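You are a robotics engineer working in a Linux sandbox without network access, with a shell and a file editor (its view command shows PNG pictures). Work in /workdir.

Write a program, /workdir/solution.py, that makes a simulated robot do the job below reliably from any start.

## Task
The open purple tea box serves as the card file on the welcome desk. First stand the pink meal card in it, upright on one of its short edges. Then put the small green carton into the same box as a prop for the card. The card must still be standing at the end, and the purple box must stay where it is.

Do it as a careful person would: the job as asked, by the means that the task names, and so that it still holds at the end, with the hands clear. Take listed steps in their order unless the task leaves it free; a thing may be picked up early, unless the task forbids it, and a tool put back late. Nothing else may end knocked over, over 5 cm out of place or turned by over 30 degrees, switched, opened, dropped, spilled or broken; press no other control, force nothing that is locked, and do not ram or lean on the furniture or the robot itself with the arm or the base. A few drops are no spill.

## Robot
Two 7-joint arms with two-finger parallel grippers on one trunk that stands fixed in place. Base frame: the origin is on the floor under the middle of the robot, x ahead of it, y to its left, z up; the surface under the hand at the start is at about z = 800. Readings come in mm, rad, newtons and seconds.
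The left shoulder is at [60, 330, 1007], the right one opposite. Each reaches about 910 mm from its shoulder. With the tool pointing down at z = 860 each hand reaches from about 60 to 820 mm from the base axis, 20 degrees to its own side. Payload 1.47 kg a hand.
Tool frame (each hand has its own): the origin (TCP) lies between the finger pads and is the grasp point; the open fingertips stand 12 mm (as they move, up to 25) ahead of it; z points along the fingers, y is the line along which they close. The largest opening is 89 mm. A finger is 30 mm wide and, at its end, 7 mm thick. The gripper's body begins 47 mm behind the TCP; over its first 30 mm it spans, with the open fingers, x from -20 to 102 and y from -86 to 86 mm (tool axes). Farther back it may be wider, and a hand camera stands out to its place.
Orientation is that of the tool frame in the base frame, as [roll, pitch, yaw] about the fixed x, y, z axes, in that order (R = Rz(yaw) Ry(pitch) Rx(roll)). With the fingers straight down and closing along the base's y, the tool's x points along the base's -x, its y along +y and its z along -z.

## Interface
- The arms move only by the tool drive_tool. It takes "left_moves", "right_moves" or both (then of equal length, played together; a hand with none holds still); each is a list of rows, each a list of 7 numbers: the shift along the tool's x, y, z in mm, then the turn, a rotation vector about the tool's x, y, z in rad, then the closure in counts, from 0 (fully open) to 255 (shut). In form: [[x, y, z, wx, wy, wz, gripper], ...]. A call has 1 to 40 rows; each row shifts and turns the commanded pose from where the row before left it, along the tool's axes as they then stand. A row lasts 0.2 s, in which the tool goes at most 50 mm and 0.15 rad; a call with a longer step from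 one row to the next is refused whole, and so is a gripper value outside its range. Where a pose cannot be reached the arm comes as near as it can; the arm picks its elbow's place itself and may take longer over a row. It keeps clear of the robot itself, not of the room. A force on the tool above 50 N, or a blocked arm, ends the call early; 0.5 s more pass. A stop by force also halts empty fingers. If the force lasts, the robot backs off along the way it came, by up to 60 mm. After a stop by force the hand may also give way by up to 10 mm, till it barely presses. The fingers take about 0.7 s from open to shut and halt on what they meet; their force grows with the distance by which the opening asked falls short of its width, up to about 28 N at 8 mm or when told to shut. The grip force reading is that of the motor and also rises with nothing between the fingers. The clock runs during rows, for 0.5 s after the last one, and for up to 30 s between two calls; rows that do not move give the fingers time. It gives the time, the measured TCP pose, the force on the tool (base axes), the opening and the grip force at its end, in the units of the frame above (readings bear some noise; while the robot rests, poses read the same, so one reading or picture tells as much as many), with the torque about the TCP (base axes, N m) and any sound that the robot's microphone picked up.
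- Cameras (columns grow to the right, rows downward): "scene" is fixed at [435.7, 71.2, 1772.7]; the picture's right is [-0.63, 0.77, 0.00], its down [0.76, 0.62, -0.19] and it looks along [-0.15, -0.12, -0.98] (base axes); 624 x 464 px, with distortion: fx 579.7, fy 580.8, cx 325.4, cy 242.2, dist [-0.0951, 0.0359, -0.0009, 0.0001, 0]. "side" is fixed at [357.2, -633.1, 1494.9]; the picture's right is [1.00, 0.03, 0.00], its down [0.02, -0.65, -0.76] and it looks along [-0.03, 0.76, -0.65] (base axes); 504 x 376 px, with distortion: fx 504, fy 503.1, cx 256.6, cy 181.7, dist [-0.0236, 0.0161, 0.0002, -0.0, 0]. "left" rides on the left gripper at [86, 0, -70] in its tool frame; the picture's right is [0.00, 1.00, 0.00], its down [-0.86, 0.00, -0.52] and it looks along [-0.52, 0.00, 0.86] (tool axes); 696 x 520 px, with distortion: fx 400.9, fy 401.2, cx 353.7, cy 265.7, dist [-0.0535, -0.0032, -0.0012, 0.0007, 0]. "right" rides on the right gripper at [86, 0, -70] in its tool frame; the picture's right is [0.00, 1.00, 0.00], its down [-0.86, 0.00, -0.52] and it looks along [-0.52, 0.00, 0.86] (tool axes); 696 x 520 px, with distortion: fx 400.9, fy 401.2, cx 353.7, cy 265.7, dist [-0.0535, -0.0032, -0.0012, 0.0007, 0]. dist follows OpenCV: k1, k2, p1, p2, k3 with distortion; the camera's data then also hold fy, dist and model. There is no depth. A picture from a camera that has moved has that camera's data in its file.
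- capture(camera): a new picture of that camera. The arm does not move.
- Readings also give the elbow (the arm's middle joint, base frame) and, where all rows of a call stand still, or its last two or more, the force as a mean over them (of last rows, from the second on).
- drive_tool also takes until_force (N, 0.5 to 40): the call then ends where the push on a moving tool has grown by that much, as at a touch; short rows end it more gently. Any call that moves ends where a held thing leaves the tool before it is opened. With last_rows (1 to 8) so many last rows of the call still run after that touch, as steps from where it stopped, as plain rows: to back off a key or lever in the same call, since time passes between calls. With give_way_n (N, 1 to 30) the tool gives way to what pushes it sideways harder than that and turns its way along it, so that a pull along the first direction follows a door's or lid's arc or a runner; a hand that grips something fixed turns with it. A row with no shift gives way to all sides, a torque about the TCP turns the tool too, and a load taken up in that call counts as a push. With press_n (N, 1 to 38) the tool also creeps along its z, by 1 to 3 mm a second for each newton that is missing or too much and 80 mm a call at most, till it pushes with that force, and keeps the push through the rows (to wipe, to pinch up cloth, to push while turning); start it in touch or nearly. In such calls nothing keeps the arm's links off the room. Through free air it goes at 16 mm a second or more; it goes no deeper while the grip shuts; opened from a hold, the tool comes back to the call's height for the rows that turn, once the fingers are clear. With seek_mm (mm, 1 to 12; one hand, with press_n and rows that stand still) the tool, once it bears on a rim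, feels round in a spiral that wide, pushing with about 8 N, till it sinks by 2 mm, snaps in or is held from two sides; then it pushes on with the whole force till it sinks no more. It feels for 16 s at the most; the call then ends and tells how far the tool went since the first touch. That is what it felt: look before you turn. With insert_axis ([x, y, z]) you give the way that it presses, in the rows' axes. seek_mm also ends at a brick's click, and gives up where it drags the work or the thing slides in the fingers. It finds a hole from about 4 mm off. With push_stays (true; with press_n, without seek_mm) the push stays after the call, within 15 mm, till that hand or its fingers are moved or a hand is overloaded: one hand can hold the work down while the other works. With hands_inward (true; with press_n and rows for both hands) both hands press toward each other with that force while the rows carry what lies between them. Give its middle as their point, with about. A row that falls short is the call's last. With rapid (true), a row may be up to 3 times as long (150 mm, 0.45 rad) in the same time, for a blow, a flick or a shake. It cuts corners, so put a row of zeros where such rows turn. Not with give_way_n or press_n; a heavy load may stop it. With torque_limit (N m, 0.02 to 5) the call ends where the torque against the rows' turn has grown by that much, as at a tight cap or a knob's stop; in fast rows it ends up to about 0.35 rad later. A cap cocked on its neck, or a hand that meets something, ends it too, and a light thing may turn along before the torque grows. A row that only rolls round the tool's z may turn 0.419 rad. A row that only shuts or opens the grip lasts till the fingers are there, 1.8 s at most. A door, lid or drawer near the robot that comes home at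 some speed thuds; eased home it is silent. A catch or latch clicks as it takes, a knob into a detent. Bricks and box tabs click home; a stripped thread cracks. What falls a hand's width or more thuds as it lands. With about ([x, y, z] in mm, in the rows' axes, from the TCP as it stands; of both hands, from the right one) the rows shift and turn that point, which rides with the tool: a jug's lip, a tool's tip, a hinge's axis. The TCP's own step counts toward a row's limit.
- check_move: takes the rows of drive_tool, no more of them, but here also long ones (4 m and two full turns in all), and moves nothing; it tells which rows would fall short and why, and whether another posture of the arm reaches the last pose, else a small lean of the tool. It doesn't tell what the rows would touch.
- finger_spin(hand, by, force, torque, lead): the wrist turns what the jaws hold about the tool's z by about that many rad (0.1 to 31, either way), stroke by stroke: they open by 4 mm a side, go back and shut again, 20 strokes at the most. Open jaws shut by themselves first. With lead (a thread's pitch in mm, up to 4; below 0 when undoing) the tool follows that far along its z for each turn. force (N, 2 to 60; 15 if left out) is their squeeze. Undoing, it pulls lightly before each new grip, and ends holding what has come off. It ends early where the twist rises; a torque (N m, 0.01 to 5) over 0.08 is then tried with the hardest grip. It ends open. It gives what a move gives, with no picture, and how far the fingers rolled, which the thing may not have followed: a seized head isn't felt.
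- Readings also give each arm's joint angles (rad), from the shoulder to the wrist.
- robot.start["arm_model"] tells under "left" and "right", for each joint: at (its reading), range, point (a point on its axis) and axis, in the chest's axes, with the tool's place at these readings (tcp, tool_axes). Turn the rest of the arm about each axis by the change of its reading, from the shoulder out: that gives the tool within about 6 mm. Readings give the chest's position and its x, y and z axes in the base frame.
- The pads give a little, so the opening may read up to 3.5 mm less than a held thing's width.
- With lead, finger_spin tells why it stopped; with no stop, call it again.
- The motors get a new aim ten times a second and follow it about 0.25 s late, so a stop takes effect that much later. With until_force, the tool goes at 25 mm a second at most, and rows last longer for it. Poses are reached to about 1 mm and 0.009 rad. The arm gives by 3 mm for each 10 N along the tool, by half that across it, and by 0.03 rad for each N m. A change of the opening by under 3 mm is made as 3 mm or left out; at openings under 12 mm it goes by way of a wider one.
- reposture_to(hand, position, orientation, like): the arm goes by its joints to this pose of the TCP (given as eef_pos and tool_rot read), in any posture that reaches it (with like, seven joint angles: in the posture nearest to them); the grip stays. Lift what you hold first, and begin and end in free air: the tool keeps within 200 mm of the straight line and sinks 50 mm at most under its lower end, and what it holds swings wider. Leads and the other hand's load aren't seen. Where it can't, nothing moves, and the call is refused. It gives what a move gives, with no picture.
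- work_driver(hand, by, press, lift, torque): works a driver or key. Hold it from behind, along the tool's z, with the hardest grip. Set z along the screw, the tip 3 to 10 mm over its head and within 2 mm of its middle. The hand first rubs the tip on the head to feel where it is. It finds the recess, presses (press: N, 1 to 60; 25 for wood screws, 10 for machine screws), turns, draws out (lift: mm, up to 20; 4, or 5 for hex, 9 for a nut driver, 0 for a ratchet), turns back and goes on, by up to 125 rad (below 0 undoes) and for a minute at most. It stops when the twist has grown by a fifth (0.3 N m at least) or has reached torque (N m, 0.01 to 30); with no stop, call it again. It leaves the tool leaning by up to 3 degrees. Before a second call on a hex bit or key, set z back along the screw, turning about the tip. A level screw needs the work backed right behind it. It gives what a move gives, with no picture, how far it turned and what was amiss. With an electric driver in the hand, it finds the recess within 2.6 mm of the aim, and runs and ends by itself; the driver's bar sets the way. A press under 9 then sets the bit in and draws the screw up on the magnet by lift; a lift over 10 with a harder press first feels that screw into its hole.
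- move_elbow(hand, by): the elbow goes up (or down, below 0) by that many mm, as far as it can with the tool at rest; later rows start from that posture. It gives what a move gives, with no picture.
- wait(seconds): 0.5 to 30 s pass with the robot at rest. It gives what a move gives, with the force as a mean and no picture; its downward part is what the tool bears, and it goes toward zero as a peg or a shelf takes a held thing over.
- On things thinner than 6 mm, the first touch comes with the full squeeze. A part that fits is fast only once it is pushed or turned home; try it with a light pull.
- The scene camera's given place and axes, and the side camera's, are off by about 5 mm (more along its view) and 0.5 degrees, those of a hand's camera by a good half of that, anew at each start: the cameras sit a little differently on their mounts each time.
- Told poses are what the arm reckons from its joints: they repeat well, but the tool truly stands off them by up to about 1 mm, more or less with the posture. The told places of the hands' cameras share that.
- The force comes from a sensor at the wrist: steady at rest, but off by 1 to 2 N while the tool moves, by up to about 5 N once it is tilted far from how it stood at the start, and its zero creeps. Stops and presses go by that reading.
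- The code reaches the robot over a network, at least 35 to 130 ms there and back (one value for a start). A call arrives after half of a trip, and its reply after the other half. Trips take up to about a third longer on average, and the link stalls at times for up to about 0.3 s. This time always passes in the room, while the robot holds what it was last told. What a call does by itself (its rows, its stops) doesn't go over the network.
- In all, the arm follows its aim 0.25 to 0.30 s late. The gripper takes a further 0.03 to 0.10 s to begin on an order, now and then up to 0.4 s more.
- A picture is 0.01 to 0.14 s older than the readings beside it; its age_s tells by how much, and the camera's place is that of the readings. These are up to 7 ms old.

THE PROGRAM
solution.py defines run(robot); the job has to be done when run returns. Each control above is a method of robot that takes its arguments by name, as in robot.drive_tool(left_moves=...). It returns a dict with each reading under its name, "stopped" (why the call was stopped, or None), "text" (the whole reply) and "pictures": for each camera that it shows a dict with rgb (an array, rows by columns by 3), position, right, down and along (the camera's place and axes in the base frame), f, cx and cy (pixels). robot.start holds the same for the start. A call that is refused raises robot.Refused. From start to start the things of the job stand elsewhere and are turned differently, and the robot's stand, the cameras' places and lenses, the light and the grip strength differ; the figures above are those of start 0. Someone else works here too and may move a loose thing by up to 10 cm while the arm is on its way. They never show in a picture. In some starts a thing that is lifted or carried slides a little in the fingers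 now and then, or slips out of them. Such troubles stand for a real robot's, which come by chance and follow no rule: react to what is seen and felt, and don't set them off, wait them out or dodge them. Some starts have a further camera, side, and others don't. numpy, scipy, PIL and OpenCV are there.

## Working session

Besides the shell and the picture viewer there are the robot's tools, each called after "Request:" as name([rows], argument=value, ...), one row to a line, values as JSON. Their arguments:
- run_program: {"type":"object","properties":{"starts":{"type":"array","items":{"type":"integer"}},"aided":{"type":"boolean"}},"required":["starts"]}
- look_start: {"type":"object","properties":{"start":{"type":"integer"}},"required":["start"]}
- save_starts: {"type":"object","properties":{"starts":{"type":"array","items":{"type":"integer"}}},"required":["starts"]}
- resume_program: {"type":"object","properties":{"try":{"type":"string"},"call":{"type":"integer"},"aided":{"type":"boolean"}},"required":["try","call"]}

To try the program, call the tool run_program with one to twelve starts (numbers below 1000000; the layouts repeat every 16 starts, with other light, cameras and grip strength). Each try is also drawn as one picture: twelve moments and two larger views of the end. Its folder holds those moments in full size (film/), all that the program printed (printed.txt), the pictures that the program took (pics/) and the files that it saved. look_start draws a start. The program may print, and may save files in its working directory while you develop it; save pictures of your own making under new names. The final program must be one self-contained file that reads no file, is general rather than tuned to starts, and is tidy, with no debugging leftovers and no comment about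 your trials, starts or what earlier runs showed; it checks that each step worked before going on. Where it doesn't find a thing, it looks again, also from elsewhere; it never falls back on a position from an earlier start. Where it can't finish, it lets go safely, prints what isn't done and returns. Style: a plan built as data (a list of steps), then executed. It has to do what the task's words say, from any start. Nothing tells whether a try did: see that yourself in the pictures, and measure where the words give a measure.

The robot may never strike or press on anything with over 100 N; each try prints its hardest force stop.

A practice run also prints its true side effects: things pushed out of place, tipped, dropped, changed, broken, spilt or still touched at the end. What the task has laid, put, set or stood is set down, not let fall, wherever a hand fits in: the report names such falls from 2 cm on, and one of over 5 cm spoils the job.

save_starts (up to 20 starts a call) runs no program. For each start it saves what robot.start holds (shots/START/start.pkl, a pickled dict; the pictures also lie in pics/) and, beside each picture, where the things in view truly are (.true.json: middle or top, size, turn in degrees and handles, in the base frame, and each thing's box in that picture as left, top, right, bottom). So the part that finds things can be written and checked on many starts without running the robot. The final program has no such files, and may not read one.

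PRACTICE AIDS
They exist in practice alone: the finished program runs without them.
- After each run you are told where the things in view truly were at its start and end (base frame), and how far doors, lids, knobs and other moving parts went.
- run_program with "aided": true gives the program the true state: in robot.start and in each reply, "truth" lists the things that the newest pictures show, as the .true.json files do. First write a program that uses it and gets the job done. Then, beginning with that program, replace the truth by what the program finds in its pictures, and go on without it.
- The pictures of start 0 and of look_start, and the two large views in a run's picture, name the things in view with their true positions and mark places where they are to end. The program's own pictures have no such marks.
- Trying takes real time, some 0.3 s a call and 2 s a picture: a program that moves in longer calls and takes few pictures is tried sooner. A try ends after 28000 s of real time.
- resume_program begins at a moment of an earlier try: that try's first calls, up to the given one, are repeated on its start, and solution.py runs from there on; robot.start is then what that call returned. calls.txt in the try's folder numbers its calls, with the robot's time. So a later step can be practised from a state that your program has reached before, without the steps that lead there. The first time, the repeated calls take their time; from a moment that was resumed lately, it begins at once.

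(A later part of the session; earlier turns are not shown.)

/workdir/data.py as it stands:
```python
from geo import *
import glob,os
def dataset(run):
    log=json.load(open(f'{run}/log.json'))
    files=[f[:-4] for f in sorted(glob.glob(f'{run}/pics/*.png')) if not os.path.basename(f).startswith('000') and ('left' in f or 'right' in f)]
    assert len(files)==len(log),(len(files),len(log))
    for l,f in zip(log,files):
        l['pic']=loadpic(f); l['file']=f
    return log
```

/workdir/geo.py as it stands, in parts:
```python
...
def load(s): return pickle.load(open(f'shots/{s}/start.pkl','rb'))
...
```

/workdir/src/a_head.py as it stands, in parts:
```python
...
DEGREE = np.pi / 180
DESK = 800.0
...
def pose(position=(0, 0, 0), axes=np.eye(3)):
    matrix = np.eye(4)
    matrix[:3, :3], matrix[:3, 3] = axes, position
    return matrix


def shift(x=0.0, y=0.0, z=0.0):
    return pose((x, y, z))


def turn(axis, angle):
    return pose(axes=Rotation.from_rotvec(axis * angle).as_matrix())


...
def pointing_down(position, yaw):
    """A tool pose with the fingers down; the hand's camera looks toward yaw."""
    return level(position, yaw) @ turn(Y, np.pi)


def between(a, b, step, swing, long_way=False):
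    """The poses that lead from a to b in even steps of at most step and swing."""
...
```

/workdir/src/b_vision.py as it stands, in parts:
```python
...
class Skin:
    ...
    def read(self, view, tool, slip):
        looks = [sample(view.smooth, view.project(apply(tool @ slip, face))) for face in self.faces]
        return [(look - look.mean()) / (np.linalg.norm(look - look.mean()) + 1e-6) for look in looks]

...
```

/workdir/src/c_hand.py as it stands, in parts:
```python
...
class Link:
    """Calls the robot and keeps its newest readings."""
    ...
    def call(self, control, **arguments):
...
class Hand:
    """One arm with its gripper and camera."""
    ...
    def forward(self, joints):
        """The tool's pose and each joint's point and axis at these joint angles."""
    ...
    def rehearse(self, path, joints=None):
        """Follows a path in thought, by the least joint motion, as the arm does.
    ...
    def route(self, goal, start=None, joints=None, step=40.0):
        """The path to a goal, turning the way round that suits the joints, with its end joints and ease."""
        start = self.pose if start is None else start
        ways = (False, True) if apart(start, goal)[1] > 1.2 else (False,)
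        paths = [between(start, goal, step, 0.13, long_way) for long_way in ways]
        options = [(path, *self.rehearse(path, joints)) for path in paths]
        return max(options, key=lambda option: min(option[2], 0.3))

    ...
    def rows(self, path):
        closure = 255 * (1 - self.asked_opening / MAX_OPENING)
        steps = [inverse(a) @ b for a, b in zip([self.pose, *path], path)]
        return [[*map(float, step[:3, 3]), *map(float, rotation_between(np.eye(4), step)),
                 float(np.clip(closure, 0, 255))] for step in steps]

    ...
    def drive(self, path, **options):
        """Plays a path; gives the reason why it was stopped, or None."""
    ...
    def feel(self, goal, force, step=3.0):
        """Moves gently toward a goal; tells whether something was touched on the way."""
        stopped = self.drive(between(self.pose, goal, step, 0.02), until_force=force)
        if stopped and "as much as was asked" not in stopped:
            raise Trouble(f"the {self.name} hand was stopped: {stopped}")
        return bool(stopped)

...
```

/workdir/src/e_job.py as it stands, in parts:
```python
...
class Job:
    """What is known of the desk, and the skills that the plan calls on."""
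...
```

```bash
cd /workdir && ls runs && ls runs/014_start0 && grep -v capture runs/014_start0/debug.txt | cut -c1-230 | sed -n 1,260p
```

```text
002_start0
003_start0
004_start0
005_start0
006_start0
007_start0
008_start0
009_start0
010_start0
011_start0
012_start0
013_start0
013_start1
013_start10
013_start3
013_start6
013_start8
014_start0
calls.txt
debug.txt
film
film.png
pics
printed.txt
solution.py
STEP clear the view call 0 real 0
    2 l 7  t 2.2 [329.5, 360.6, 1120.2] w 88.8 F [0.4, 0.7, 0.1] el 1252 
    4 r 7  t 4.4 [329.6, -360.4, 1119.7] w 88.8 F [0.2, -0.1, 0.1] el 1245 
STEP calibrate the right camera call 6 real 10
    10 r 11  t 8.1 [311.8, 42.7, 1023.9] w 88.8 F [0.2, 0.0, 0.3] el 1303 
    13 r 7  t 10.7 [296.1, 33.2, 1010.0] w 88.8 F [0.1, 0.3, -0.4] el 1305 
    16 r 12  t 14.1 [312.6, 45.6, 1005.9] w 88.8 F [0.3, 0.0, -0.1] el 1303 
    18 r 2  t 15.3 [312.1, 45.8, 959.4] w 88.8 F [0.4, -0.3, -0.5] el 1302 
    21 r 2  t 16.6 [311.6, 45.7, 1005.7] w 88.8 F [0.2, -0.4, -0.5] el 1303 
    23 r 12  t 19.9 [326.4, 31.4, 1004.1] w 88.8 F [0.1, -0.3, -0.1] el 1304 
    25 r 1  t 20.9 [326.2, 30.9, 984.7] w 88.8 F [-0.1, -0.1, -0.3] el 1303 
      fit card [315.1  34.1 801. ] [  0.    0.  107.9] [[153.0, 69.0, 0.0]] True
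STEP find the carton call 26 real 46
    30 r 1  t 22.7 [325.8, 30.6, 1004.8] w 88.8 F [0.4, -0.7, 0.1] el 1304 
    32 r 7  t 24.9 [484.3, -177.4, 1025.6] w 88.8 F [0.3, 0.2, 0.1] el 1304 
    35 r 13  t 28.6 [454.1, -156.4, 1026.1] w 88.8 F [-0.2, -0.5, -0.2] el 1304 
  locate carton [ 460.4 -173.6  836. ] [  0.    0.  136.4] TRUE [459.0, -173.0, 836.0] -44.0 tilt 0 (16.9s)
STEP calibrate the left camera call 36 real 63
    38 r 7  t 31.3 [330.7, -359.6, 1120.5] w 88.8 F [0.1, -0.2, 0.0] el 1249 
    40 l 9  t 34.1 [309.4, 15.3, 1025.3] w 88.8 F [-0.8, -0.3, -0.2] el 1303 
    43 l 7  t 36.5 [306.1, 22.0, 1010.0] w 88.8 F [-0.2, 0.3, 0.3] el 1303 
    46 l 12  t 39.9 [321.0, 9.3, 1005.3] w 88.8 F [0.0, 0.2, 0.2] el 1304 
    48 l 2  t 41.1 [321.1, 8.8, 959.8] w 88.8 F [-0.1, 0.2, -0.3] el 1304 
    51 l 2  t 42.5 [321.7, 9.0, 1005.5] w 88.8 F [-0.2, 0.4, 0.4] el 1304 
    53 l 12  t 45.8 [335.1, 24.2, 1005.3] w 88.8 F [0.0, 0.0, 0.0] el 1304 
    55 l 1  t 46.8 [335.5, 23.7, 984.6] w 88.8 F [-0.3, 0.1, 0.4] el 1304 
      fit card [313.6  31.1 801. ] [  0.    0.  108.1] [[120.0, 69.0, 0.0]] True
STEP find the desk's edge call 56 real 98
    58 l 1  t 48.1 [334.9, 24.4, 1005.3] w 88.8 F [0.2, 0.3, 0.3] el 1304 
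    60 l 3  t 49.7 [305.9, 99.6, 1005.5] w 88.8 F [0.1, 0.1, -0.1] el 1290 
  find_desk_edge [251.7   0.  800. ] [0.  0.  0.2] (0.0s)
STEP find the box call 61 real 104
    65 l 6  t 52.2 [529.3, 16.0, 1025.2] w 88.8 F [-0.1, -0.4, 0.1] el 1270 
    68 l 18  t 56.8 [329.8, 361.0, 1117.4] w 88.8 F [-0.4, 0.2, 0.2] el 1258 
    70 r 11  t 59.8 [543.6, 3.1, 1025.2] w 88.8 F [0.4, -0.5, 0.2] el 1257 
    73 r 11  t 63.8 [330.7, -360.0, 1119.8] w 88.8 F [0.3, -0.6, -0.3] el 1249 
    75 l 11  t 66.8 [510.3, 8.5, 1026.7] w 88.8 F [-0.2, 0.0, 0.4] el 1277 
    78 l 13  t 70.5 [543.8, -12.5, 1024.7] w 88.8 F [-0.5, 0.0, -0.3] el 1254 
  locate box [530.1   1.5 839. ] [ 0.  0. 35.] TRUE [531.0, 0.0, 839.0] 35.0 tilt 0 (42.6s)
    81 l 9  t 74.2 [542.0, 10.4, 1024.3] w 88.8 F [-0.6, -0.1, 0.0] el 1262 
      fit box [529.9   0.2 839. ] [ 0.   0.  35.3] [[204.0, 39.0, 0.0]] True
  confirm box [529.9   0.2 839. ] [ 0.   0.  35.3] TRUE [531.0, 0.0, 839.0] 35.0 tilt 0 (0.0s)
STEP slide the card to the edge call 82 real 154
    84 l 6  t 76.5 [330.0, 28.6, 1025.2] w 88.8 F [-0.5, -0.5, -0.2] el 1304 
    87 l 13  t 80.2 [319.5, 11.1, 1025.5] w 88.8 F [-0.1, -0.1, 0.0] el 1303 
  locate card [315.7  28.  801. ] [  0.   0. 108.] TRUE [316.0, 28.0, 801.0] -72.0 tilt 0 (12.8s)
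  best_seat left [15.  0.  1.  0.] (0.2s)
  best_seat right [8.5 3.1 1.  0. ] (0.2s)
    92 l 10  t 88.5 [315.5, 28.1, 1004.7] w 88.8 F [-0.2, 0.0, -0.2] el 1301 
    94 l 3  t 89.9 [315.9, 28.3, 912.6] w 88.8 F [-0.4, -0.1, 0.0] el 1303 
      fit card [315.4  28.4 801. ] [  0.    0.  108.1] [[240.0, 138.0, 0.0]] True
  confirm card [315.4  28.4 801. ] [  0.    0.  108.1] TRUE [316.0, 28.0, 801.0] -72.0 tilt 0 (0.0s)
    97 l 5  t 91.9 [315.3, 28.6, 828.1] w 88.8 F [-0.3, -0.1, 0.0] el 1300 
    98 l 1  t 92.8 [315.6, 27.5, 828.6] w 88.8 F [-0.3, -0.2, 0.1] el 1300 
    99 l 1  t 93.7 [315.4, 27.4, 828.5] w 88.8 F [-0.2, -0.1, -0.1] el 1300 
    100 l 7 {'until_force': 3} t 95.5 [316.3, 27.7, 814.3] w 88.8 F [0.1, -0.2, 1.1] el 1298 stopped in row 6 (left hand): the force on the tool changed by as much as was asked; the commanded pose now li
    101 l 3 {'press_n': 6} t 96.8 [316.5, 27.3, 814.1] w 89.2 F [-1.3, 1.6, 7.1] el 1298 
    102 l 40 {'press_n': 6} t 97.8 [317.0, 27.4, 814.6] w 88.8 F [-0.1, -0.1, 0.3] el 1298 stopped in row 2 (left hand): the force on the tool passed its limit at 50 N (the readings are from after the 
    103 l 3  t 99.0 [316.3, 27.6, 844.2] w 88.8 F [-0.3, 0.0, 0.1] el 1302 
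  slide_card left 88.8 [315.7  28.  814.5] [-180.    0. -162.] way [10.6 87.3  0. ] swing 101 cost 1.6 (36.8s)
    105 l 7  t 101.4 [316.8, 27.2, 1005.7] w 88.8 F [-0.1, -0.2, -0.3] el 1301 
    107 l 3  t 102.8 [313.0, 107.8, 1024.1] w 88.8 F [0.2, -0.3, -0.1] el 1283 
    110 l 3  t 104.4 [302.3, 15.5, 1025.6] w 88.8 F [-0.4, 0.1, -0.3] el 1302 
    113 l 13  t 108.0 [321.7, 13.0, 1025.8] w 88.8 F [-0.3, 0.0, 0.0] el 1304 
  locate card [316.   27.8 801. ] [  0.   0. -72.] TRUE [316.0, 28.0, 801.0] -72.0 tilt 0 (20.3s)
    118 l 14  t 114.3 [316.0, 28.7, 1004.6] w 88.8 F [0.2, 0.1, 0.5] el 1301 
    120 l 3  t 115.8 [315.9, 27.8, 911.5] w 88.8 F [0.0, 0.0, -0.4] el 1304 
      fit card [315.7  27.6 801. ] [  0.   0. -72.] [[240.0, 138.0, 0.0]] True
  confirm card [315.7  27.6 801. ] [  0.   0. -72.] TRUE [316.0, 28.0, 801.0] -72.0 tilt 0 (0.0s)
    123 l 5  t 117.8 [316.2, 27.6, 829.0] w 88.8 F [0.0, 0.0, 0.1] el 1300 
    124 l 1  t 118.7 [315.9, 28.4, 828.3] w 88.8 F [-0.5, -0.3, 0.4] el 1300 
    125 l 1  t 119.5 [315.0, 27.3, 828.4] w 88.8 F [-0.6, 0.0, -0.1] el 1300 
    126 l 6 {'until_force': 3} t 121.3 [316.5, 27.2, 814.8] w 88.8 F [-0.2, 0.1, 0.9] el 1298 stopped in row 6 (left hand): the force on the tool changed by as much as was asked; the commanded pose now li
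    127 l 3 {'press_n': 6} t 122.6 [316.7, 26.7, 814.4] w 89.2 F [-1.2, 1.3, 6.4] el 1298 
    128 l 40 {'press_n': 6} t 131.3 [327.7, 118.1, 814.3] w 89.2 F [-1.8, -1.1, 7.7] el 1304 
    129 l 3  t 132.6 [326.6, 120.2, 841.1] w 88.8 F [0.0, -0.2, 0.1] el 1303 
  slide_card left 88.8 [316.   27.8 814.5] [-180.    0. -162.] way [10.3 87.5  0. ] swing 101 cost 1.6 (53.9s)
    131 l 7  t 134.8 [326.9, 119.8, 1004.6] w 88.8 F [-0.3, 0.1, -0.4] el 1289 
    133 l 2  t 136.0 [334.3, 101.7, 1025.4] w 88.8 F [0.0, -0.3, -0.4] el 1294 
    136 l 13  t 139.6 [322.5, 102.8, 1025.0] w 88.8 F [0.2, -0.4, -0.5] el 1281 
  locate card [334.5 111.8 801. ] [   0.     0.  -152.1] TRUE [335.0, 112.0, 801.0] 28.0 tilt 0 (15.2s)
    141 l 5  t 142.5 [347.6, 111.4, 1005.2] w 24.8 F [-0.1, 0.1, 0.2] el 1280 
    143 l 3  t 143.9 [347.9, 112.6, 911.5] w 24.8 F [0.3, -0.1, -0.2] el 1288 
      fit card [334.3 111.8 801. ] [   0.     0.  -152.1] [[240.0, 138.0, 0.0]] True
  confirm card [334.3 111.8 801. ] [   0.     0.  -152.1] TRUE [335.0, 112.0, 801.0] 28.0 tilt 0 (0.0s)
    146 l 4  t 145.7 [347.4, 111.9, 841.5] w 24.8 F [-0.1, -0.1, 0.2] el 1299 
    147 l 7 {'until_force': 3} t 147.6 [348.0, 111.3, 827.7] w 24.8 F [-0.1, -0.2, 0.2] el 1300 stopped in row 6 (left hand): the force on the tool changed by as much as was asked; the commanded pose now li
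    148 l 3 {'press_n': 8} t 148.9 [348.2, 110.9, 827.3] w 25.2 F [-3.2, 2.3, 10.6] el 1300 
    149 l 15 {'press_n': 8} t 152.6 [274.8, 108.2, 827.5] w 25.2 F [3.5, -0.4, 7.2] el 1293 
    150 l 3  t 153.9 [272.9, 109.2, 853.3] w 24.8 F [0.2, -0.2, 0.2] el 1286 
  slide_card left 25.0 [347.5 111.8 827.3] [180.   0. 180.] way [-70.2  -1.7   0. ] swing 0 cost 1.5 (30.0s)
    152 l 7  t 156.1 [272.8, 109.6, 1005.4] w 24.8 F [0.3, -0.2, -0.4] el 1262 
    154 l 1  t 157.1 [250.5, 109.5, 1024.3] w 24.8 F [0.0, 0.1, 0.1] el 1256 
    157 l 13  t 160.7 [258.1, 92.6, 1026.1] w 24.8 F [0.1, -0.3, 0.0] el 1279 
  locate card [262.1 108.4 801. ] [   0.     0.  -151.9] TRUE [262.0, 108.0, 801.0] 28.0 tilt 0 (14.0s)
STEP pick up the card call 160 real 353
    162 l 9  t 164.6 [261.3, 108.4, 1004.7] w 35.9 F [0.1, -0.2, -0.4] el 1266 
    164 l 1  t 165.6 [262.1, 108.8, 970.6] w 35.9 F [0.1, -0.2, -0.3] el 1268 
    166 l 16  t 170.6 [176.8, 62.4, 886.0] w 35.9 F [0.0, -0.1, 0.0] el 1240 
      fit card [263.9 109.  801. ] [   0.     0.  -152.1] [[240.0, 138.0, 0.0]] True
  confirm card [263.9 109.  801. ] [   0.     0.  -152.1] TRUE [262.0, 108.0, 801.0] 28.0 tilt 0 (0.0s)
    169 l 4  t 172.4 [176.4, 62.0, 810.0] w 35.9 F [0.2, 0.2, 0.0] el 1189 
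    170 l 1  t 173.3 [175.8, 63.4, 810.2] w 35.9 F [-0.2, 0.1, 0.0] el 1188 
    171 l 1  t 174.2 [175.4, 61.6, 809.5] w 35.9 F [0.0, 0.2, 0.0] el 1188 
    172 l 7 {'until_force': 4} t 176.5 [212.2, 81.0, 809.9] w 35.9 F [0.1, 0.1, -0.3] el 1203 
    173 l 4  t 178.0 [210.9, 82.0, 825.8] w 15.9 F [-0.1, 0.2, -0.1] el 1214 
    174 l 2  t 179.2 [210.8, 81.9, 825.7] w 2.2 F [-0.2, 0.3, -0.1] el 1214 
    176 l 6  t 181.2 [255.4, 81.8, 871.4] w 2.2 F [0.1, 0.3, 0.2] el 1255 
    178 l 4  t 182.9 [255.3, 80.7, 970.4] w 2.2 F [-0.1, 0.2, -0.1] el 1301 
    180 l 16  t 186.9 [326.6, 143.2, 1054.2] w 2.2 F [0.3, -0.1, -0.2] el 1283 
STEP stand the card in the box call 180 real 408
  best_seat left [15.  0.  1.  0.] (0.2s)
    182 l 7  t 189.8 [529.4, 14.6, 1024.4] w 2.2 F [0.2, 0.0, 0.4] el 1280 
    183 l 1  t 190.7 [529.4, 16.6, 1024.6] w 2.2 F [0.3, 0.1, -0.2] el 1281 
    184 l 1  t 191.6 [529.0, 15.4, 1025.9] w 2.2 F [0.2, 0.0, -0.1] el 1281 
      fit box [531.    0.4 839. ] [ 0.  0. 35.] [[213.0, 75.0, 0.0]] True
  confirm box [531.    0.4 839. ] [ 0.  0. 35.] TRUE [531.0, 0.0, 839.0] 35.0 tilt 0 (0.0s)
  card_slip [-0.1  0.   0. ] [0.  0.3 0. ] TRUE [533.0, 9.0, 965.0] -52.0 tilt 96 (0.0s)
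    187 l 1  t 192.8 [529.9, 15.7, 1025.8] w 2.2 F [0.2, 0.3, -0.2] el 1281 
    188 l 1  t 193.7 [530.6, 16.6, 1024.5] w 2.2 F [-0.1, -0.1, -0.2] el 1280 
    189 l 1  t 194.6 [531.3, 15.9, 1025.6] w 2.2 F [0.1, -0.1, -0.5] el 1281 
    190 l 30 {'until_force': 2} t 201.3 [528.4, 35.1, 939.4] w 2.2 F [0.0, -0.2, -0.3] el 1279 
    191 l 13 {'until_force': 2} t 203.9 [528.5, 35.4, 927.2] w 2.2 F [-0.2, 0.3, 0.1] el 1278 stopped in row 10 (left hand): the force on the tool changed by as much as was asked; the commanded pose now l
    192 l 2  t 205.2 [528.5, 35.4, 927.2] w 20.0 F [-0.3, 0.0, -0.3] el 1278 
    194 l 5  t 207.0 [525.3, 39.8, 976.8] w 20.0 F [0.2, -0.1, -0.8] el 1285 
STEP check the card call 194 real 464
    196 l 2  t 208.2 [524.7, 39.6, 1005.3] w 88.4 F [0.2, 0.0, -0.4] el 1287 
    198 l 5  t 210.0 [526.2, -13.0, 1039.7] w 88.4 F [0.1, 0.0, -0.4] el 1261 
    201 l 8  t 212.8 [539.9, -12.4, 1040.2] w 88.4 F [0.1, 0.1, -0.3] el 1255 
  measure_card_in_box [ 18.2  18.8 -38. ] lean [0.  6.6] [531.   32.2 864.1] [179.4  83.4 -55.3] TRUE [532.0, 31.0, 866.0] -55.0 tilt 97 box TRUE [531.0, 0.0, 839.0] 35.0 tilt 0 carton TRUE [459.0, -173.0, 836.0] -44.0 tilt 0 (11.
STEP pick up the carton call 202 real 475
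    204 l 11  t 216.2 [330.0, 360.8, 1120.3] w 88.4 F [-0.1, -0.2, -0.3] el 1263 
    206 r 7  t 219.2 [452.6, -162.3, 1025.4] w 88.8 F [-0.3, -0.1, 0.5] el 1304 
    209 r 13  t 223.6 [474.3, -168.2, 1025.3] w 88.8 F [0.0, -0.5, -0.1] el 1304 
  locate carton [ 459.6 -173.   836. ] [  0.    0.  135.1] TRUE [459.0, -173.0, 836.0] -44.0 tilt 0 (18.4s)
    212 r 15  t 228.4 [438.9, -152.8, 1004.7] w 39.6 F [-0.1, -0.8, 0.4] el 1304 
    214 r 2  t 229.6 [438.9, -153.3, 935.2] w 39.6 F [0.0, -0.3, 0.4] el 1304 
      fit carton [ 459.6 -172.4  836. ] [  0.    0.  135.7] [[156.0, 15.0, 0.0]] True
  confirm carton [ 459.6 -172.4  836. ] [  0.    0.  135.7] TRUE [459.0, -173.0, 836.0] -44.0 tilt 0 (0.0s)
    217 r 2  t 231.1 [439.0, -151.5, 909.2] w 39.6 F [0.0, -0.3, 0.4] el 1304 
    218 r 1  t 231.9 [438.8, -151.7, 908.9] w 39.6 F [0.2, -0.3, 0.0] el 1303 
    219 r 1  t 232.8 [438.8, -153.2, 910.5] w 39.6 F [0.2, -0.5, 0.1] el 1304 
    220 r 7 {'until_force': 2} t 234.9 [438.9, -151.9, 884.9] w 39.6 F [-0.1, -0.9, 0.5] el 1302 
    221 r 2  t 236.2 [438.8, -151.9, 884.9] w 26.6 F [-0.4, -0.9, 0.4] el 1302 
    222 r 2  t 237.3 [438.8, -151.9, 884.9] w 24.1 F [-0.1, -0.8, 0.4] el 1302 
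    223 r 2  t 238.6 [438.8, -151.9, 884.9] w 23.7 F [-0.1, -0.6, 0.4] el 1302 
    226 r 10  t 241.6 [438.9, -153.2, 1025.9] w 23.7 F [0.3, -0.6, -0.7] el 1304 
STEP put the carton in the box call 226 real 531
TROUBLE the right hand cannot get to [ 496.  -20. 1026.]
STEP pick up the carton call 226 real 531
STEP put the carton in the box call 226 real 531
TROUBLE the right hand cannot get to [ 496.  -20. 1026.]
STEP pick up the carton call 226 real 531
STEP put the carton in the box call 226 real 531
TROUBLE the right hand cannot get to [ 496.  -20. 1026.]
```

```bash
cd /workdir && cat runs/014_start0/printed.txt; sed -n 98,104p runs/014_start0/calls.txt | cut -c1-900; grep -l "limit at 50" runs/*/*.txt; for d in runs/0{04,05,06,07,08,09,10,11,12}_start0; do echo $d; grep -c press_n $d/calls.txt; done
```

```text
put the carton in the box: the right hand cannot get to [ 496.  -20. 1026.]
put the carton in the box: the right hand cannot get to [ 496.  -20. 1026.]
put the carton in the box: the right hand cannot get to [ 496.  -20. 1026.]
Not done: put the carton in the box; check the result; take the hands away
98 92.8 s drive_tool
99 93.7 s drive_tool
100 95.5 s drive_tool
101 96.8 s drive_tool
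102 97.8 s drive_tool
103 99.0 s drive_tool
104 99.2 s check_move
runs/014_start0/debug.txt
runs/004_start0
0
runs/005_start0
0
runs/006_start0
0
runs/007_start0
0
runs/008_start0
0
runs/009_start0
0
runs/010_start0
0
runs/011_start0
0
runs/012_start0
0
```

```bash
cd /workdir && cat xlib.py | head -120; cat p1.py; cat truth.py; cat kin.py | head -50
```

```text
import numpy as np, cv2, pickle
from scipy.spatial.transform import Rotation as Rot
np.set_printoptions(precision=2,suppress=True,linewidth=200)
def pickR(psi,alpha,camleft):
    z=np.array([np.cos(psi)*np.cos(alpha),np.sin(psi)*np.cos(alpha),-np.sin(alpha)])
    x=np.array([-np.sin(psi),np.cos(psi),0])*(1 if camleft else -1)
    return np.c_[x,np.cross(z,x),z]
def downR(yaw):
    x=-np.array([np.cos(yaw),np.sin(yaw),0]); z=np.array([0,0,-1.])
    return np.c_[x,np.cross(z,x),z]
def lookR(z,xhint):
    z=np.array(z,float); z/=np.linalg.norm(z); x=np.array(xhint,float); x-=z*(x@z); x/=np.linalg.norm(x); return np.c_[x,np.cross(z,x),z]
rad=np.radians
class B:
    def __init__(s,robot):
        s.r=robot; s.last=robot.start; s.g={h:float(np.clip((88.8-s.last[h+'_width'])/88.8*255,0,255)) for h in('left','right')}; s.truth={}; s.upd(robot.start)
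    def upd(s,r):
        if 'left_eef_pos' in r: s.last=r
        for t in r.get('truth',[]) or []:
            s.truth[t['name']+('_in' if 'top' in t else '')]=t
        return r
    def pose(s,h): return np.array(s.last[h+'_eef_pos'],float),Rot.from_euler('xyz',s.last[h+'_tool_rot']).as_matrix()
    def rows(s,h,way,step=40,turn=.12,g=None):
        p,R=s.pose(h); out=[]
        if g is not None: s.g[h]=g
        for p1,R1 in way:
            p1=np.array(p1,float); R1=R if R1 is None else R1
            rv=Rot.from_matrix(R.T@R1).as_rotvec()
            n=max(1,int(np.ceil(max(np.linalg.norm(p1-p)/step,np.linalg.norm(rv)/turn))))
            d=(p1-p)/n; dR=Rot.from_rotvec(rv/n).as_matrix()
            for i in range(n):
                out.append([*map(float,R.T@d),*map(float,rv/n),s.g[h]]); R=R@dR
            p=p1
        return out
    def go(s,h,p,R=None,step=40,turn=.12,g=None,tag='',**k):
        rows=s.rows(h,[(p,R)],step,turn,g)
        for i in range(0,len(rows),40):
            r=s.upd(s.r.drive_tool(**{h+'_moves':rows[i:i+40]},**k))
            if r['stopped']: break
        s.say(h,tag,p)
        if not k and np.linalg.norm(s.pose(h)[0]-p)>8: raise RuntimeError('short')
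        return r
    def say(s,h,tag,p=None):
        r=s.last
        print(tag,h,'t',r['clock'],'pos',r[h+'_eef_pos'],'' if p is None else 'err %s'%(np.array(r[h+'_eef_pos'])-p),'F',r[h+'_ft_force'],'w',r[h+'_width'],'gf',r[h+'_grasp_force'],'STOP '+str(r['stopped'])[:70] if r['stopped'] else '')
    def grip(s,h,g,n=1,tag='grip'):
        s.g[h]=g; r=s.upd(s.r.drive_tool(**{h+'_moves':[[0,0,0,0,0,0,g]]*n})); s.say(h,tag); return r
    def cap(s,c):
        r=s.upd(s.r.capture(camera=c)); return r['pictures'][c]
    def tr(s,*names):
        for n in names:
            t=s.truth.get(n); print('   truth',n,t and [t.get(k) for k in('centre','yaw','tilt','foot_top_z')])
def cnt(w): return float(np.clip((88.8-w)/88.8*255,0,255))
from data import *
import time,pickle
exec(''.join(open(f'src/{n}.py').read() for n in ('a_head','b_vision','c_hand','d_plan','e_job')))
np.set_printoptions(precision=1,suppress=True,linewidth=200)
cal=pickle.load(open('cal.pkl','rb'))
def tp(t): return level(t['centre'],t['yaw']*DEGREE)
class R: pass
ims=[]
for S,ex in ((0,250),(1,250),(3,300),(6,300),(8,250),(10,300)):
    r=R(); r.start=load(S); job=Job(r)
    D=dataset(f'runs/013_start{S}')
    V=[View(d['pic'],cal[S,'left']) for d in D if d['tag']=='card' and d['hand']=='left'][:2]
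    sc=View(loadpic(sorted(glob.glob(f'runs/013_start{S}/pics/*scene.png'))[-1][:-4]))
    from truth import truth
    T=truth(S); P={CARD:tp(T['meal card']),BOX:tp(T['tea box']),CARTON:tp(T['stock cube box'])}
    edge=level((ex,0,800),0); t=time.time(); room=Room(V+[sc],edge,P,(BOX,CARTON)); print(S,'room',round(time.time()-t,1))
    ims.append(np.vstack([cv2.resize(cv2.applyColorMap(np.uint8(np.clip(room.gaps[::-1,::-1,k]*6,0,255)),cv2.COLORMAP_VIRIDIS)[...,::-1],None,fx=1.8,fy=1.8) for k in (0,10,24)]))
    for h in job.hands:
        card=P[CARD]; t=time.time(); pl=SlidePlanner(room,edge,job.hands,h)
        for i in range(4):
            o=pl.options(card)
            if not o or pl.ready(card): break
            c,s=o[0]; card=level(card[:3,3]+s.way,heading(card)+s.swing)
            print('  taker',h.name,round(c,1),s.hand.name,s.opening,'yaw',round(wrap(heading(s.start)+np.pi)/DEGREE),'swing',round(s.swing/DEGREE),'to',card[:2,3],round(s.cost,1),round(time.time()-t,1))
    job.places=P; t=time.time(); room=Room([sc],edge,P,())
    print('  seat',[np.round(job.best_seat(h,room),1) for h in job.hands],round(time.time()-t,1))
save('pics/m.png',np.hstack(ims))
import json,glob
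def truth(s):
    T={}
    for f in sorted(glob.glob(f'shots/{s}/pics/*.true.json')):
        for t in json.load(open(f))['things']:
            k=t['name']+('_in' if 'top' in t else '')
            T.setdefault(k,t)
    return T
import numpy as np
from scipy.spatial.transform import Rotation as Rot
from scipy.optimize import least_squares
class Arm:
    def __init__(s,start,hand):
        m=start['arm_model'][hand]; s.at=np.array(m['at']); s.ax=np.array(m['axis']); s.ax/=np.linalg.norm(s.ax,axis=1)[:,None]
        s.pt=np.array(m['point'])+start['chest position']; s.rng=np.array(m['range']); s.tcp=np.array(m['tcp'])+start['chest position']; s.R0=np.array(m['tool_axes']).T
    def fk(s,q):
        R=np.eye(3); t=np.zeros(3); P=[]; A=[]
        Rs=Rot.from_rotvec(s.ax*(q-s.at)[:,None]).as_matrix()
        for i in range(7):
            P.append(R@s.pt[i]+t); A.append(R@s.ax[i])
            t=t+R@(s.pt[i]-Rs[i]@s.pt[i]); R=R@Rs[i]
        return R@s.tcp+t,R@s.R0,np.array(P),np.array(A)
    def ik(s,p,R,q,n=60):
        q=np.array(q,float)
        for _ in range(n):
            pp,RR,P,A=s.fk(q)
            e=np.r_[(p-pp)/300,Rot.from_matrix(R@RR.T).as_rotvec()]
            if np.linalg.norm(e)<1e-4: return q,True
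            J=np.vstack([np.cross(A,pp-P).T/300,A.T])
            d=J.T@np.linalg.solve(J@J.T+1e-3*np.eye(6),e); d*=min(1,.4/np.abs(d).max())
            q=np.clip(q+d,s.rng[:,0]+.03,s.rng[:,1]-.03)
        return q,False
def pickR(psi,alpha,camleft):
    z=np.array([np.cos(psi)*np.cos(alpha),np.sin(psi)*np.cos(alpha),-np.sin(alpha)])
    x=np.array([-np.sin(psi),np.cos(psi),0])*(1 if camleft else -1)
    return np.c_[x,np.cross(z,x),z]
def downR(yaw):
    x=-np.array([np.cos(yaw),np.sin(yaw),0]); z=np.array([0,0,-1.])
    return np.c_[x,np.cross(z,x),z]
```

```bash
cd /workdir && cat data.py && cat > k1.py <<'EOF'
from data import *
import time,pickle
exec(''.join(open(f'src/{n}.py').read() for n in ('a_head','b_vision','c_hand','d_plan','e_job')))
np.set_printoptions(precision=2,suppress=True,linewidth=200)
class R: pass
r=R(); r.start=load(0); job=Job(r)
h=job.right
print(h.joint_range.T)
park=pointing_down((330, 360 * h.side, DESK + 320), 50 * DEGREE * h.side)
_,j0,e=h.route(park); print(j0,e)
for pos in ((496,-20,1026),(439,-153,1026),(320,30,1005),(600,50,1026)):
  print(pos)
  for yaw in range(-240,91,30):
    g=pointing_down(pos,yaw*DEGREE)
    mid=pointing_down(pos,-90*DEGREE)
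    _,j1,e1=h.route(mid,park,j0)
    path=[pointing_down(pos,y*DEGREE) for y in np.linspace(-90,yaw,25)]
    j,e=h.rehearse(path,j1)
    print(yaw,j,round(e,2),h.forward(j)[1][3].round())
EOF
python k1.py
```

```text
from geo import *
import glob,os
def dataset(run):
    log=json.load(open(f'{run}/log.json'))
    files=[f[:-4] for f in sorted(glob.glob(f'{run}/pics/*.png')) if not os.path.basename(f).startswith('000') and ('left' in f or 'right' in f)]
    assert len(files)==len(log),(len(files),len(log))
    for l,f in zip(log,files):
        l['pic']=loadpic(f); l['file']=f
    return log
[[-3.05 -2.02 -3.05 -0.05 -3.05 -1.66 -3.05]
 [ 3.05  2.06  3.05  3.16  3.05  3.11  3.05]]
[ 0.69 -0.8  -0.45  2.17 -0.32  1.72 -1.96] 0.8636783518479763
(496, -20, 1026)
-240 [ 1.01  0.21 -0.44  1.63  0.09  1.32  1.6 ] 1.18 [ 136. -250. 1283.]
-210 [ 0.97  0.21 -0.4   1.63  0.08  1.32  1.08] 1.18 [ 138. -252. 1284.]
-180 [ 0.93  0.2  -0.35  1.63  0.07  1.32  0.57] 1.18 [ 139. -254. 1284.]
-150 [ 0.9   0.2  -0.31  1.63  0.06  1.32  0.05] 1.19 [ 140. -256. 1284.]
-120 [ 0.86  0.2  -0.27  1.63  0.05  1.32 -0.47] 1.19 [ 141. -258. 1284.]
-90 [ 0.82  0.2  -0.23  1.63  0.05  1.32 -0.98] 1.19 [ 142. -259. 1284.]
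-60 [ 0.79  0.2  -0.19  1.63  0.04  1.32 -1.5 ] 1.19 [ 143. -261. 1284.]
-30 [ 0.75  0.2  -0.15  1.63  0.03  1.32 -2.02] 1.03 [ 144. -262. 1284.]
0 [ 0.71  0.19 -0.11  1.63  0.02  1.32 -2.54] 0.52 [ 145. -264. 1284.]
30 [ 0.68  0.19 -0.07  1.63  0.01  1.32 -3.06] -0.0 [ 146. -265. 1284.]
60 [ 0.64  0.19 -0.03  1.63  0.01  1.32 -3.57] -0.52 [ 147. -266. 1284.]
90 [ 0.61  0.19  0.01  1.63 -0.    1.32 -4.09] -1.04 [ 148. -268. 1284.]
(439, -153, 1026)
-240 [ 0.48 -0.2  -0.04  2.09 -0.01  1.26  1.49] 1.07 [  54. -335. 1305.]
-210 [ 0.53 -0.2  -0.08  2.09 -0.02  1.26  0.98] 1.07 [  55. -338. 1305.]
-180 [ 0.57 -0.2  -0.12  2.09 -0.03  1.26  0.46] 1.07 [  56. -340. 1304.]
-150 [ 0.62 -0.21 -0.17  2.09 -0.04  1.26 -0.06] 1.07 [  58. -343. 1304.]
-120 [ 0.67 -0.21 -0.21  2.09 -0.05  1.26 -0.57] 1.07 [  59. -345. 1304.]
-90 [ 0.72 -0.21 -0.25  2.09 -0.06  1.26 -1.09] 1.07 [  60. -347. 1304.]
-60 [ 0.77 -0.21 -0.3   2.09 -0.07  1.26 -1.6 ] 1.07 [  62. -350. 1304.]
-30 [ 0.82 -0.22 -0.34  2.09 -0.08  1.26 -2.12] 0.94 [  63. -353. 1304.]
0 [ 0.87 -0.22 -0.39  2.09 -0.09  1.26 -2.63] 0.43 [  65. -356. 1303.]
30 [ 0.92 -0.23 -0.44  2.09 -0.1   1.26 -3.14] -0.09 [  66. -359. 1303.]
60 [ 0.98 -0.23 -0.49  2.09 -0.11  1.26 -3.65] -0.6 [  68. -362. 1303.]
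90 [ 1.04 -0.24 -0.54  2.08 -0.13  1.27 -4.16] -1.11 [  70. -366. 1302.]
(320, 30, 1005)
-240 [ 0.65 -0.11  0.28  2.05  0.03  1.2   1.97] 1.09 [  65. -308. 1304.]
-210 [ 0.68 -0.11  0.26  2.05  0.03  1.2   1.44] 1.11 [  66. -308. 1304.]
-180 [ 0.7  -0.11  0.23  2.05  0.03  1.2   0.92] 1.11 [  66. -309. 1304.]
-150 [ 0.73 -0.11  0.21  2.05  0.02  1.2   0.4 ] 1.11 [  67. -309. 1304.]
-120 [ 0.75 -0.11  0.18  2.05  0.02  1.2  -0.12] 1.11 [  68. -310. 1304.]
-90 [ 0.78 -0.11  0.16  2.05  0.02  1.2  -0.64] 1.11 [  68. -310. 1304.]
-60 [ 0.8  -0.11  0.14  2.05  0.02  1.2  -1.16] 1.11 [  69. -311. 1304.]
-30 [ 0.83 -0.11  0.11  2.05  0.01  1.2  -1.68] 1.11 [  69. -311. 1304.]
0 [ 0.85 -0.11  0.09  2.05  0.01  1.2  -2.2 ] 0.85 [  70. -312. 1304.]
30 [ 0.88 -0.11  0.06  2.05  0.01  1.2  -2.73] 0.33 [  71. -312. 1304.]
60 [ 0.9  -0.11  0.04  2.05  0.    1.2  -3.25] -0.19 [  71. -312. 1304.]
90 [ 0.93 -0.11  0.02  2.05  0.    1.2  -3.77] -0.71 [  72. -313. 1304.]
(600, 50, 1026)
-240 [ 0.85  0.87 -0.66  0.68  0.49  1.69  1.5 ] 0.58 [ 250. -162. 1163.]
-210 [ 0.83  0.86 -0.59  0.68  0.44  1.68  0.99] 0.59 [ 251. -165. 1165.]
-180 [ 0.81  0.85 -0.52  0.68  0.39  1.67  0.49] 0.6 [ 252. -167. 1166.]
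-150 [ 0.79  0.84 -0.46  0.69  0.34  1.66 -0.02] 0.6 [ 253. -170. 1168.]
-120 [ 0.76  0.83 -0.39  0.69  0.28  1.66 -0.53] 0.61 [ 254. -173. 1169.]
-90 [ 0.74  0.82 -0.31  0.69  0.23  1.65 -1.03] 0.62 [ 255. -175. 1170.]
-60 [ 0.71  0.82 -0.24  0.69  0.18  1.65 -1.54] 0.62 [ 257. -178. 1171.]
-30 [ 0.68  0.81 -0.17  0.69  0.12  1.64 -2.05] 0.62 [ 259. -181. 1171.]
0 [ 0.65  0.81 -0.09  0.69  0.07  1.64 -2.55] 0.5 [ 260. -184. 1172.]
30 [ 0.62  0.81 -0.02  0.7   0.01  1.64 -3.06] -0.0 [ 262. -187. 1172.]
60 [ 0.59  0.81  0.05  0.7  -0.04  1.64 -3.56] -0.51 [ 264. -189. 1172.]
90 [ 0.56  0.81  0.13  0.69 -0.09  1.64 -4.07] -1.01 [ 266. -192. 1172.]
```

```bash
cd /workdir && cat src/a_head.py src/b_vision.py src/c_hand.py > solution.py && cat >> solution.py <<'EOF'

def run(robot):
    np.set_printoptions(precision=2,suppress=True,linewidth=200)
    link=Link(robot); h=Hand(link,'left')
    print(robot.start['text'][:1200])
    start=pointing_down((315.7,28,814.5),18*DEGREE)
    end=pose(start[:3,3]+1.05*np.array([10.6,87.3,0]))@turn(Z,1.12*101*DEGREE)@pose(axes=start[:3,:3]); end[2,3]=h.pose[2,3]
    print(h.rows(between(h.pose,end,5,0.05))[:3])
    h.drive(between(h.pose,end,5,0.05),press_n=6)
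    print(link.readings['text'][:1500])
    h.drive(between(h.pose,shift(z=60)@h.pose,10,.1))
    p0=h.pose[:3,3]
    out=[]
    for i in range(12):
        r=link.call('drive_tool',left_moves=[[0,10*(-1)**i,0,0,0,0,0]]); 
        if i%2: out.append(h.pose[:3,3]-p0)
    print(np.array(out))
    out=[]
    for i in range(10):
        r=link.call('drive_tool',left_moves=[[0,0,0.3*(-1)**i,0,0,0,0]]); out.append(h.pose[:3,3]-p0)
    print(np.array(out))
EOF
```

```text
(no output)
```

Request:
resume_program(try="014_start0", call=101)

```text
start 0: the program ran to its end; ended at 119 s after 24 calls; force stops 1, the hardest at 50 N; side effects: none; picture: runs/015_start0/film.png
truly, at the start (base frame, mm): meal card middle [316.0, 28.0, 801.0], turned -72.0 degrees; tea box top [531.0, 0.0, 803.0], turned 35.0 degrees; stock cube box middle [459.0, -173.0, 836.0], turned -44.0 degrees; tea box middle [531.0, 0.0, 839.0], turned 35.0 degrees; rubber stamp middle [492.0, 180.0, 839.0], turned -90.0 degrees; ticket tray middle [312.0, -380.0, 810.0], turned -90.0 degrees; coin middle [370.0, 350.0, 805.0], turned 90.0 degrees; guest counter count button middle [690.0, -178.0, 863.0], slid to -0.0 (shut 0.0, open 4.0); guest counter reset button middle [690.0, -136.0, 863.0], slid to -0.0 (shut 0.0, open 4.0); sanitiser pump middle [714.0, 40.0, 964.0], slid to -0.0 (shut 0.0, open 13.0); coin middle [370.0, 400.0, 805.0], turned 90.0 degrees; coin dish middle [370.0, 400.0, 804.0], turned -90.0 degrees; meal ticket printer print button middle [628.0, -405.0, 888.0], slid to -0.0 (shut 0.0, open 4.0)
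truly, at the end (base frame, mm): meal card middle [316.0, 28.0, 801.0], turned -72.0 degrees; tea box top [531.0, 0.0, 803.0], turned 35.0 degrees; stock cube box middle [459.0, -173.0, 836.0], turned -44.0 degrees; tea box middle [531.0, 0.0, 839.0], turned 35.0 degrees; rubber stamp middle [492.0, 180.0, 839.0], turned -90.0 degrees; ticket tray middle [312.0, -380.0, 810.0], turned -90.0 degrees; coin middle [370.0, 350.0, 805.0], turned 90.0 degrees; top welcome desk drawer middle [462.0, 200.0, 625.0], slid to 0.0 (shut 0.0, open 468.0); meal ticket printer print button middle [628.0, -405.0, 888.0], slid to -0.0 (shut 0.0, open 4.0); coin middle [370.0, 400.0, 805.0], turned 90.0 degrees; coin dish middle [370.0, 400.0, 804.0], turned -90.0 degrees; sanitiser pump middle [714.0, 40.0, 964.0], slid to -0.0 (shut 0.0, open 13.0); guest counter reset button middle [690.0, -136.0, 863.0], slid to -0.0 (shut 0.0, open 4.0); sanitiser bottle middle [730.0, 40.0, 869.0], turned -90.0 degrees; guest counter count button middle [690.0, -178.0, 863.0], slid to -0.0 (shut 0.0, open 4.0); coin middle [370.0, 450.0, 805.0], turned 90.0 degrees
truly, parts that move: guest counter count button slides from 0 (shut) to 4 (open) mm: -0 at the start, -0 to -0 on the way, -0 at the end; guest counter reset button slides from 0 (shut) to 4 (open) mm: -0 at the start, -0 to -0 on the way, -0 at the end; sanitiser pump slides from 0 (shut) to 13 (open) mm: -0 at the start, -0 to -0 on the way, -0 at the end; meal ticket printer print button slides from 0 (shut) to 4 (open) mm: -0 at the start, -0 to -0 on the way, -0 at the end; meal ticket printer lid turns from 0 (shut) to 100 (open) degrees: -0 at the start, -0 to -0 on the way, -0 at the end; top welcome desk drawer slides from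 0 (shut) to 468 (open) mm: 0 at the start, 0 to 0 on the way, 0 at the end
ef_pos: [316.4, 27.5, 814.3]
left_tool_rot: [3.14, 0.003, -2.826]
left_ft_force: [-1.3, 1.6, 7.1]
left_mean force: [-1.0, 1.28, 5.81]
left_wrist_torque: [0.13, 0.08, -0.01]
left_width: 89.2
left_grasp_force: 0.7
left_joint angles: [1.384, 0.037, -0.513, 2.503, 0.026, 0.607, -1.976]
left_elbow: [96.0, 279.1, 1298.0]
right_eef_pos: [330.6, -359.9, 1120.0]
right_tool_rot: [-3.14, -0.002, 2.27]
right_ft_force: [-0.2, 0.0, -0.3]
right_mean force: [-0.08, -0.06, -0.36]
right_wrist_torque: [0.0, -0.02, 0.0]
right_width: 88.8
right_grasp_force: 0.0
right_joint angles: [0.632, -0.778, -0.429, 2.166, -0.298, 1.703, -1.993]
right_elbow: [-66.0, -448.8, 1248.9]
left joints allow a turn about the tool's z of: [1.047, -5.061]
chest position: [-0.1, 0.0, 1007.0]
chest axes: [[1.0, 0.0, 0.0001], [0.0, 1.0, 0.0], [-0.0001, 0.0, 1.0]]
[[-0.9630220107131322, 2.109391414571391, 0.006248611012665606, -4.800521295490219e-05, 8.820960083306061e-05, -0.049321962265372665, 0.0], [-1.0658485885500113, 2.059347029264657, 0.006259190813125315, -4.800521295490244e-05, 8.820960083306063e-05, -0.049321962265372644, 0.0], [-1.166082834657857, 2.004293949162914, 0.006258289715788123, -4.8005212954902226e-05, 8.820960083306052e-05, -0.04932196226537262, 0.0]]
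clock: 97.8
left_eef_pos: [316.8, 27.3, 814.7]
left_tool_rot: [3.14, 0.003, -2.824]
left_ft_force: [-0.1, -0.1, 0.3]
left_wrist_torque: [-0.02, -0.02, 0.01]
left_width: 88.8
left_grasp_force: 0.0
left_joint angles: [1.382, 0.037, -0.511, 2.501, 0.023, 0.607, -1.97]
left_elbow: [95.8, 279.9, 1297.9]
right_eef_pos: [330.7, -359.9, 1120.0]
right_tool_rot: [-3.14, -0.002, 2.27]
right_ft_force: [-0.1, 0.2, -0.2]
right_wrist_torque: [-0.02, -0.01, 0.01]
right_width: 88.8
right_grasp_force: 0.1
right_joint angles: [0.632, -0.778, -0.429, 2.166, -0.298, 1.703, -1.993]
right_elbow: [-66.0, -448.8, 1248.9]
left joints allow a turn about the tool's z of: [1.047, -5.061]
chest position: [0.0, 0.0, 1007.0]
chest axes: [[1.0, 0.0, 0.0], [0.0, 1.0, 0.0], [0.0, 0.0, 1.0]]
stops so far: 1, the hardest at 50 N
stopped in row 2 (left hand): the force on the tool passed its limit at 50 N (the readings are from after the stop); the commanded pose is now the measured one
[[ 0.  -0.3 -0.3]
 [ 0.1 -0.5 -0.2]
 [-0.5 -1.1  0. ]
 [-0.2  0.  -0.4]
 [ 0.  -0.3 -0.3]
 [ 0.2 -0.4  0.1]]
[[ 0.2 -0.3  0.1]
 [ 0.2 -0.3  0.1]
 [ 0.2 -0.3  0.1]
 [ 0.2 -0.3  0.1]
 [ 0.2 -0.3  0.1]
 [ 0.2 -0.3  0.1]
 [ 0.2 -0.3  0.1]
 [ 0.2 -0.3  0.1]
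 [ 0.2 -0.3  0.1]
 [ 0.2 -0.3  0.1]]
```

```bash
cd /workdir && cat src/a_head.py src/b_vision.py src/c_hand.py > solution.py && cat >> solution.py <<'EOF'

def run(robot):
    np.set_printoptions(precision=2,suppress=True,linewidth=200)
    link=Link(robot); h=Hand(link,'left')
    def say(tag):
        r=link.readings; print(tag,r['clock'],r['left_eef_pos'],r['left_tool_rot'][2],'F',r['left_ft_force'],'T',r['left_wrist_torque'],'w',r['left_width'],(r['stopped'] or '')[:90])
    def go(n,**k):
        start=h.pose
        end=pose(start[:3,3]+1.05*np.array([10.6,87.3,0]))@turn(Z,1.12*101*DEGREE)@pose(axes=start[:3,:3])
        h.drive(between(h.pose,end,5,0.05)[:n],**k)
    link.call('wait',seconds=0.5); say('wait')
    home=h.pose
    go(3); say('plain 3')
    go(3,press_n=6); say('press 3')
    for i in range(8):
        h.drive(between(h.pose,shift(z=10)@h.pose,10,.1))
        h.drive(between(h.pose,shift(z=10)@home,10,.1))
        h.feel(shift(z=-10)@home,3,step=4); say('  feel')
        h.drive([h.pose]*3,press_n=6); say('  press')
        go(4,press_n=6); say('go')
EOF
```

```text
(no output)
```

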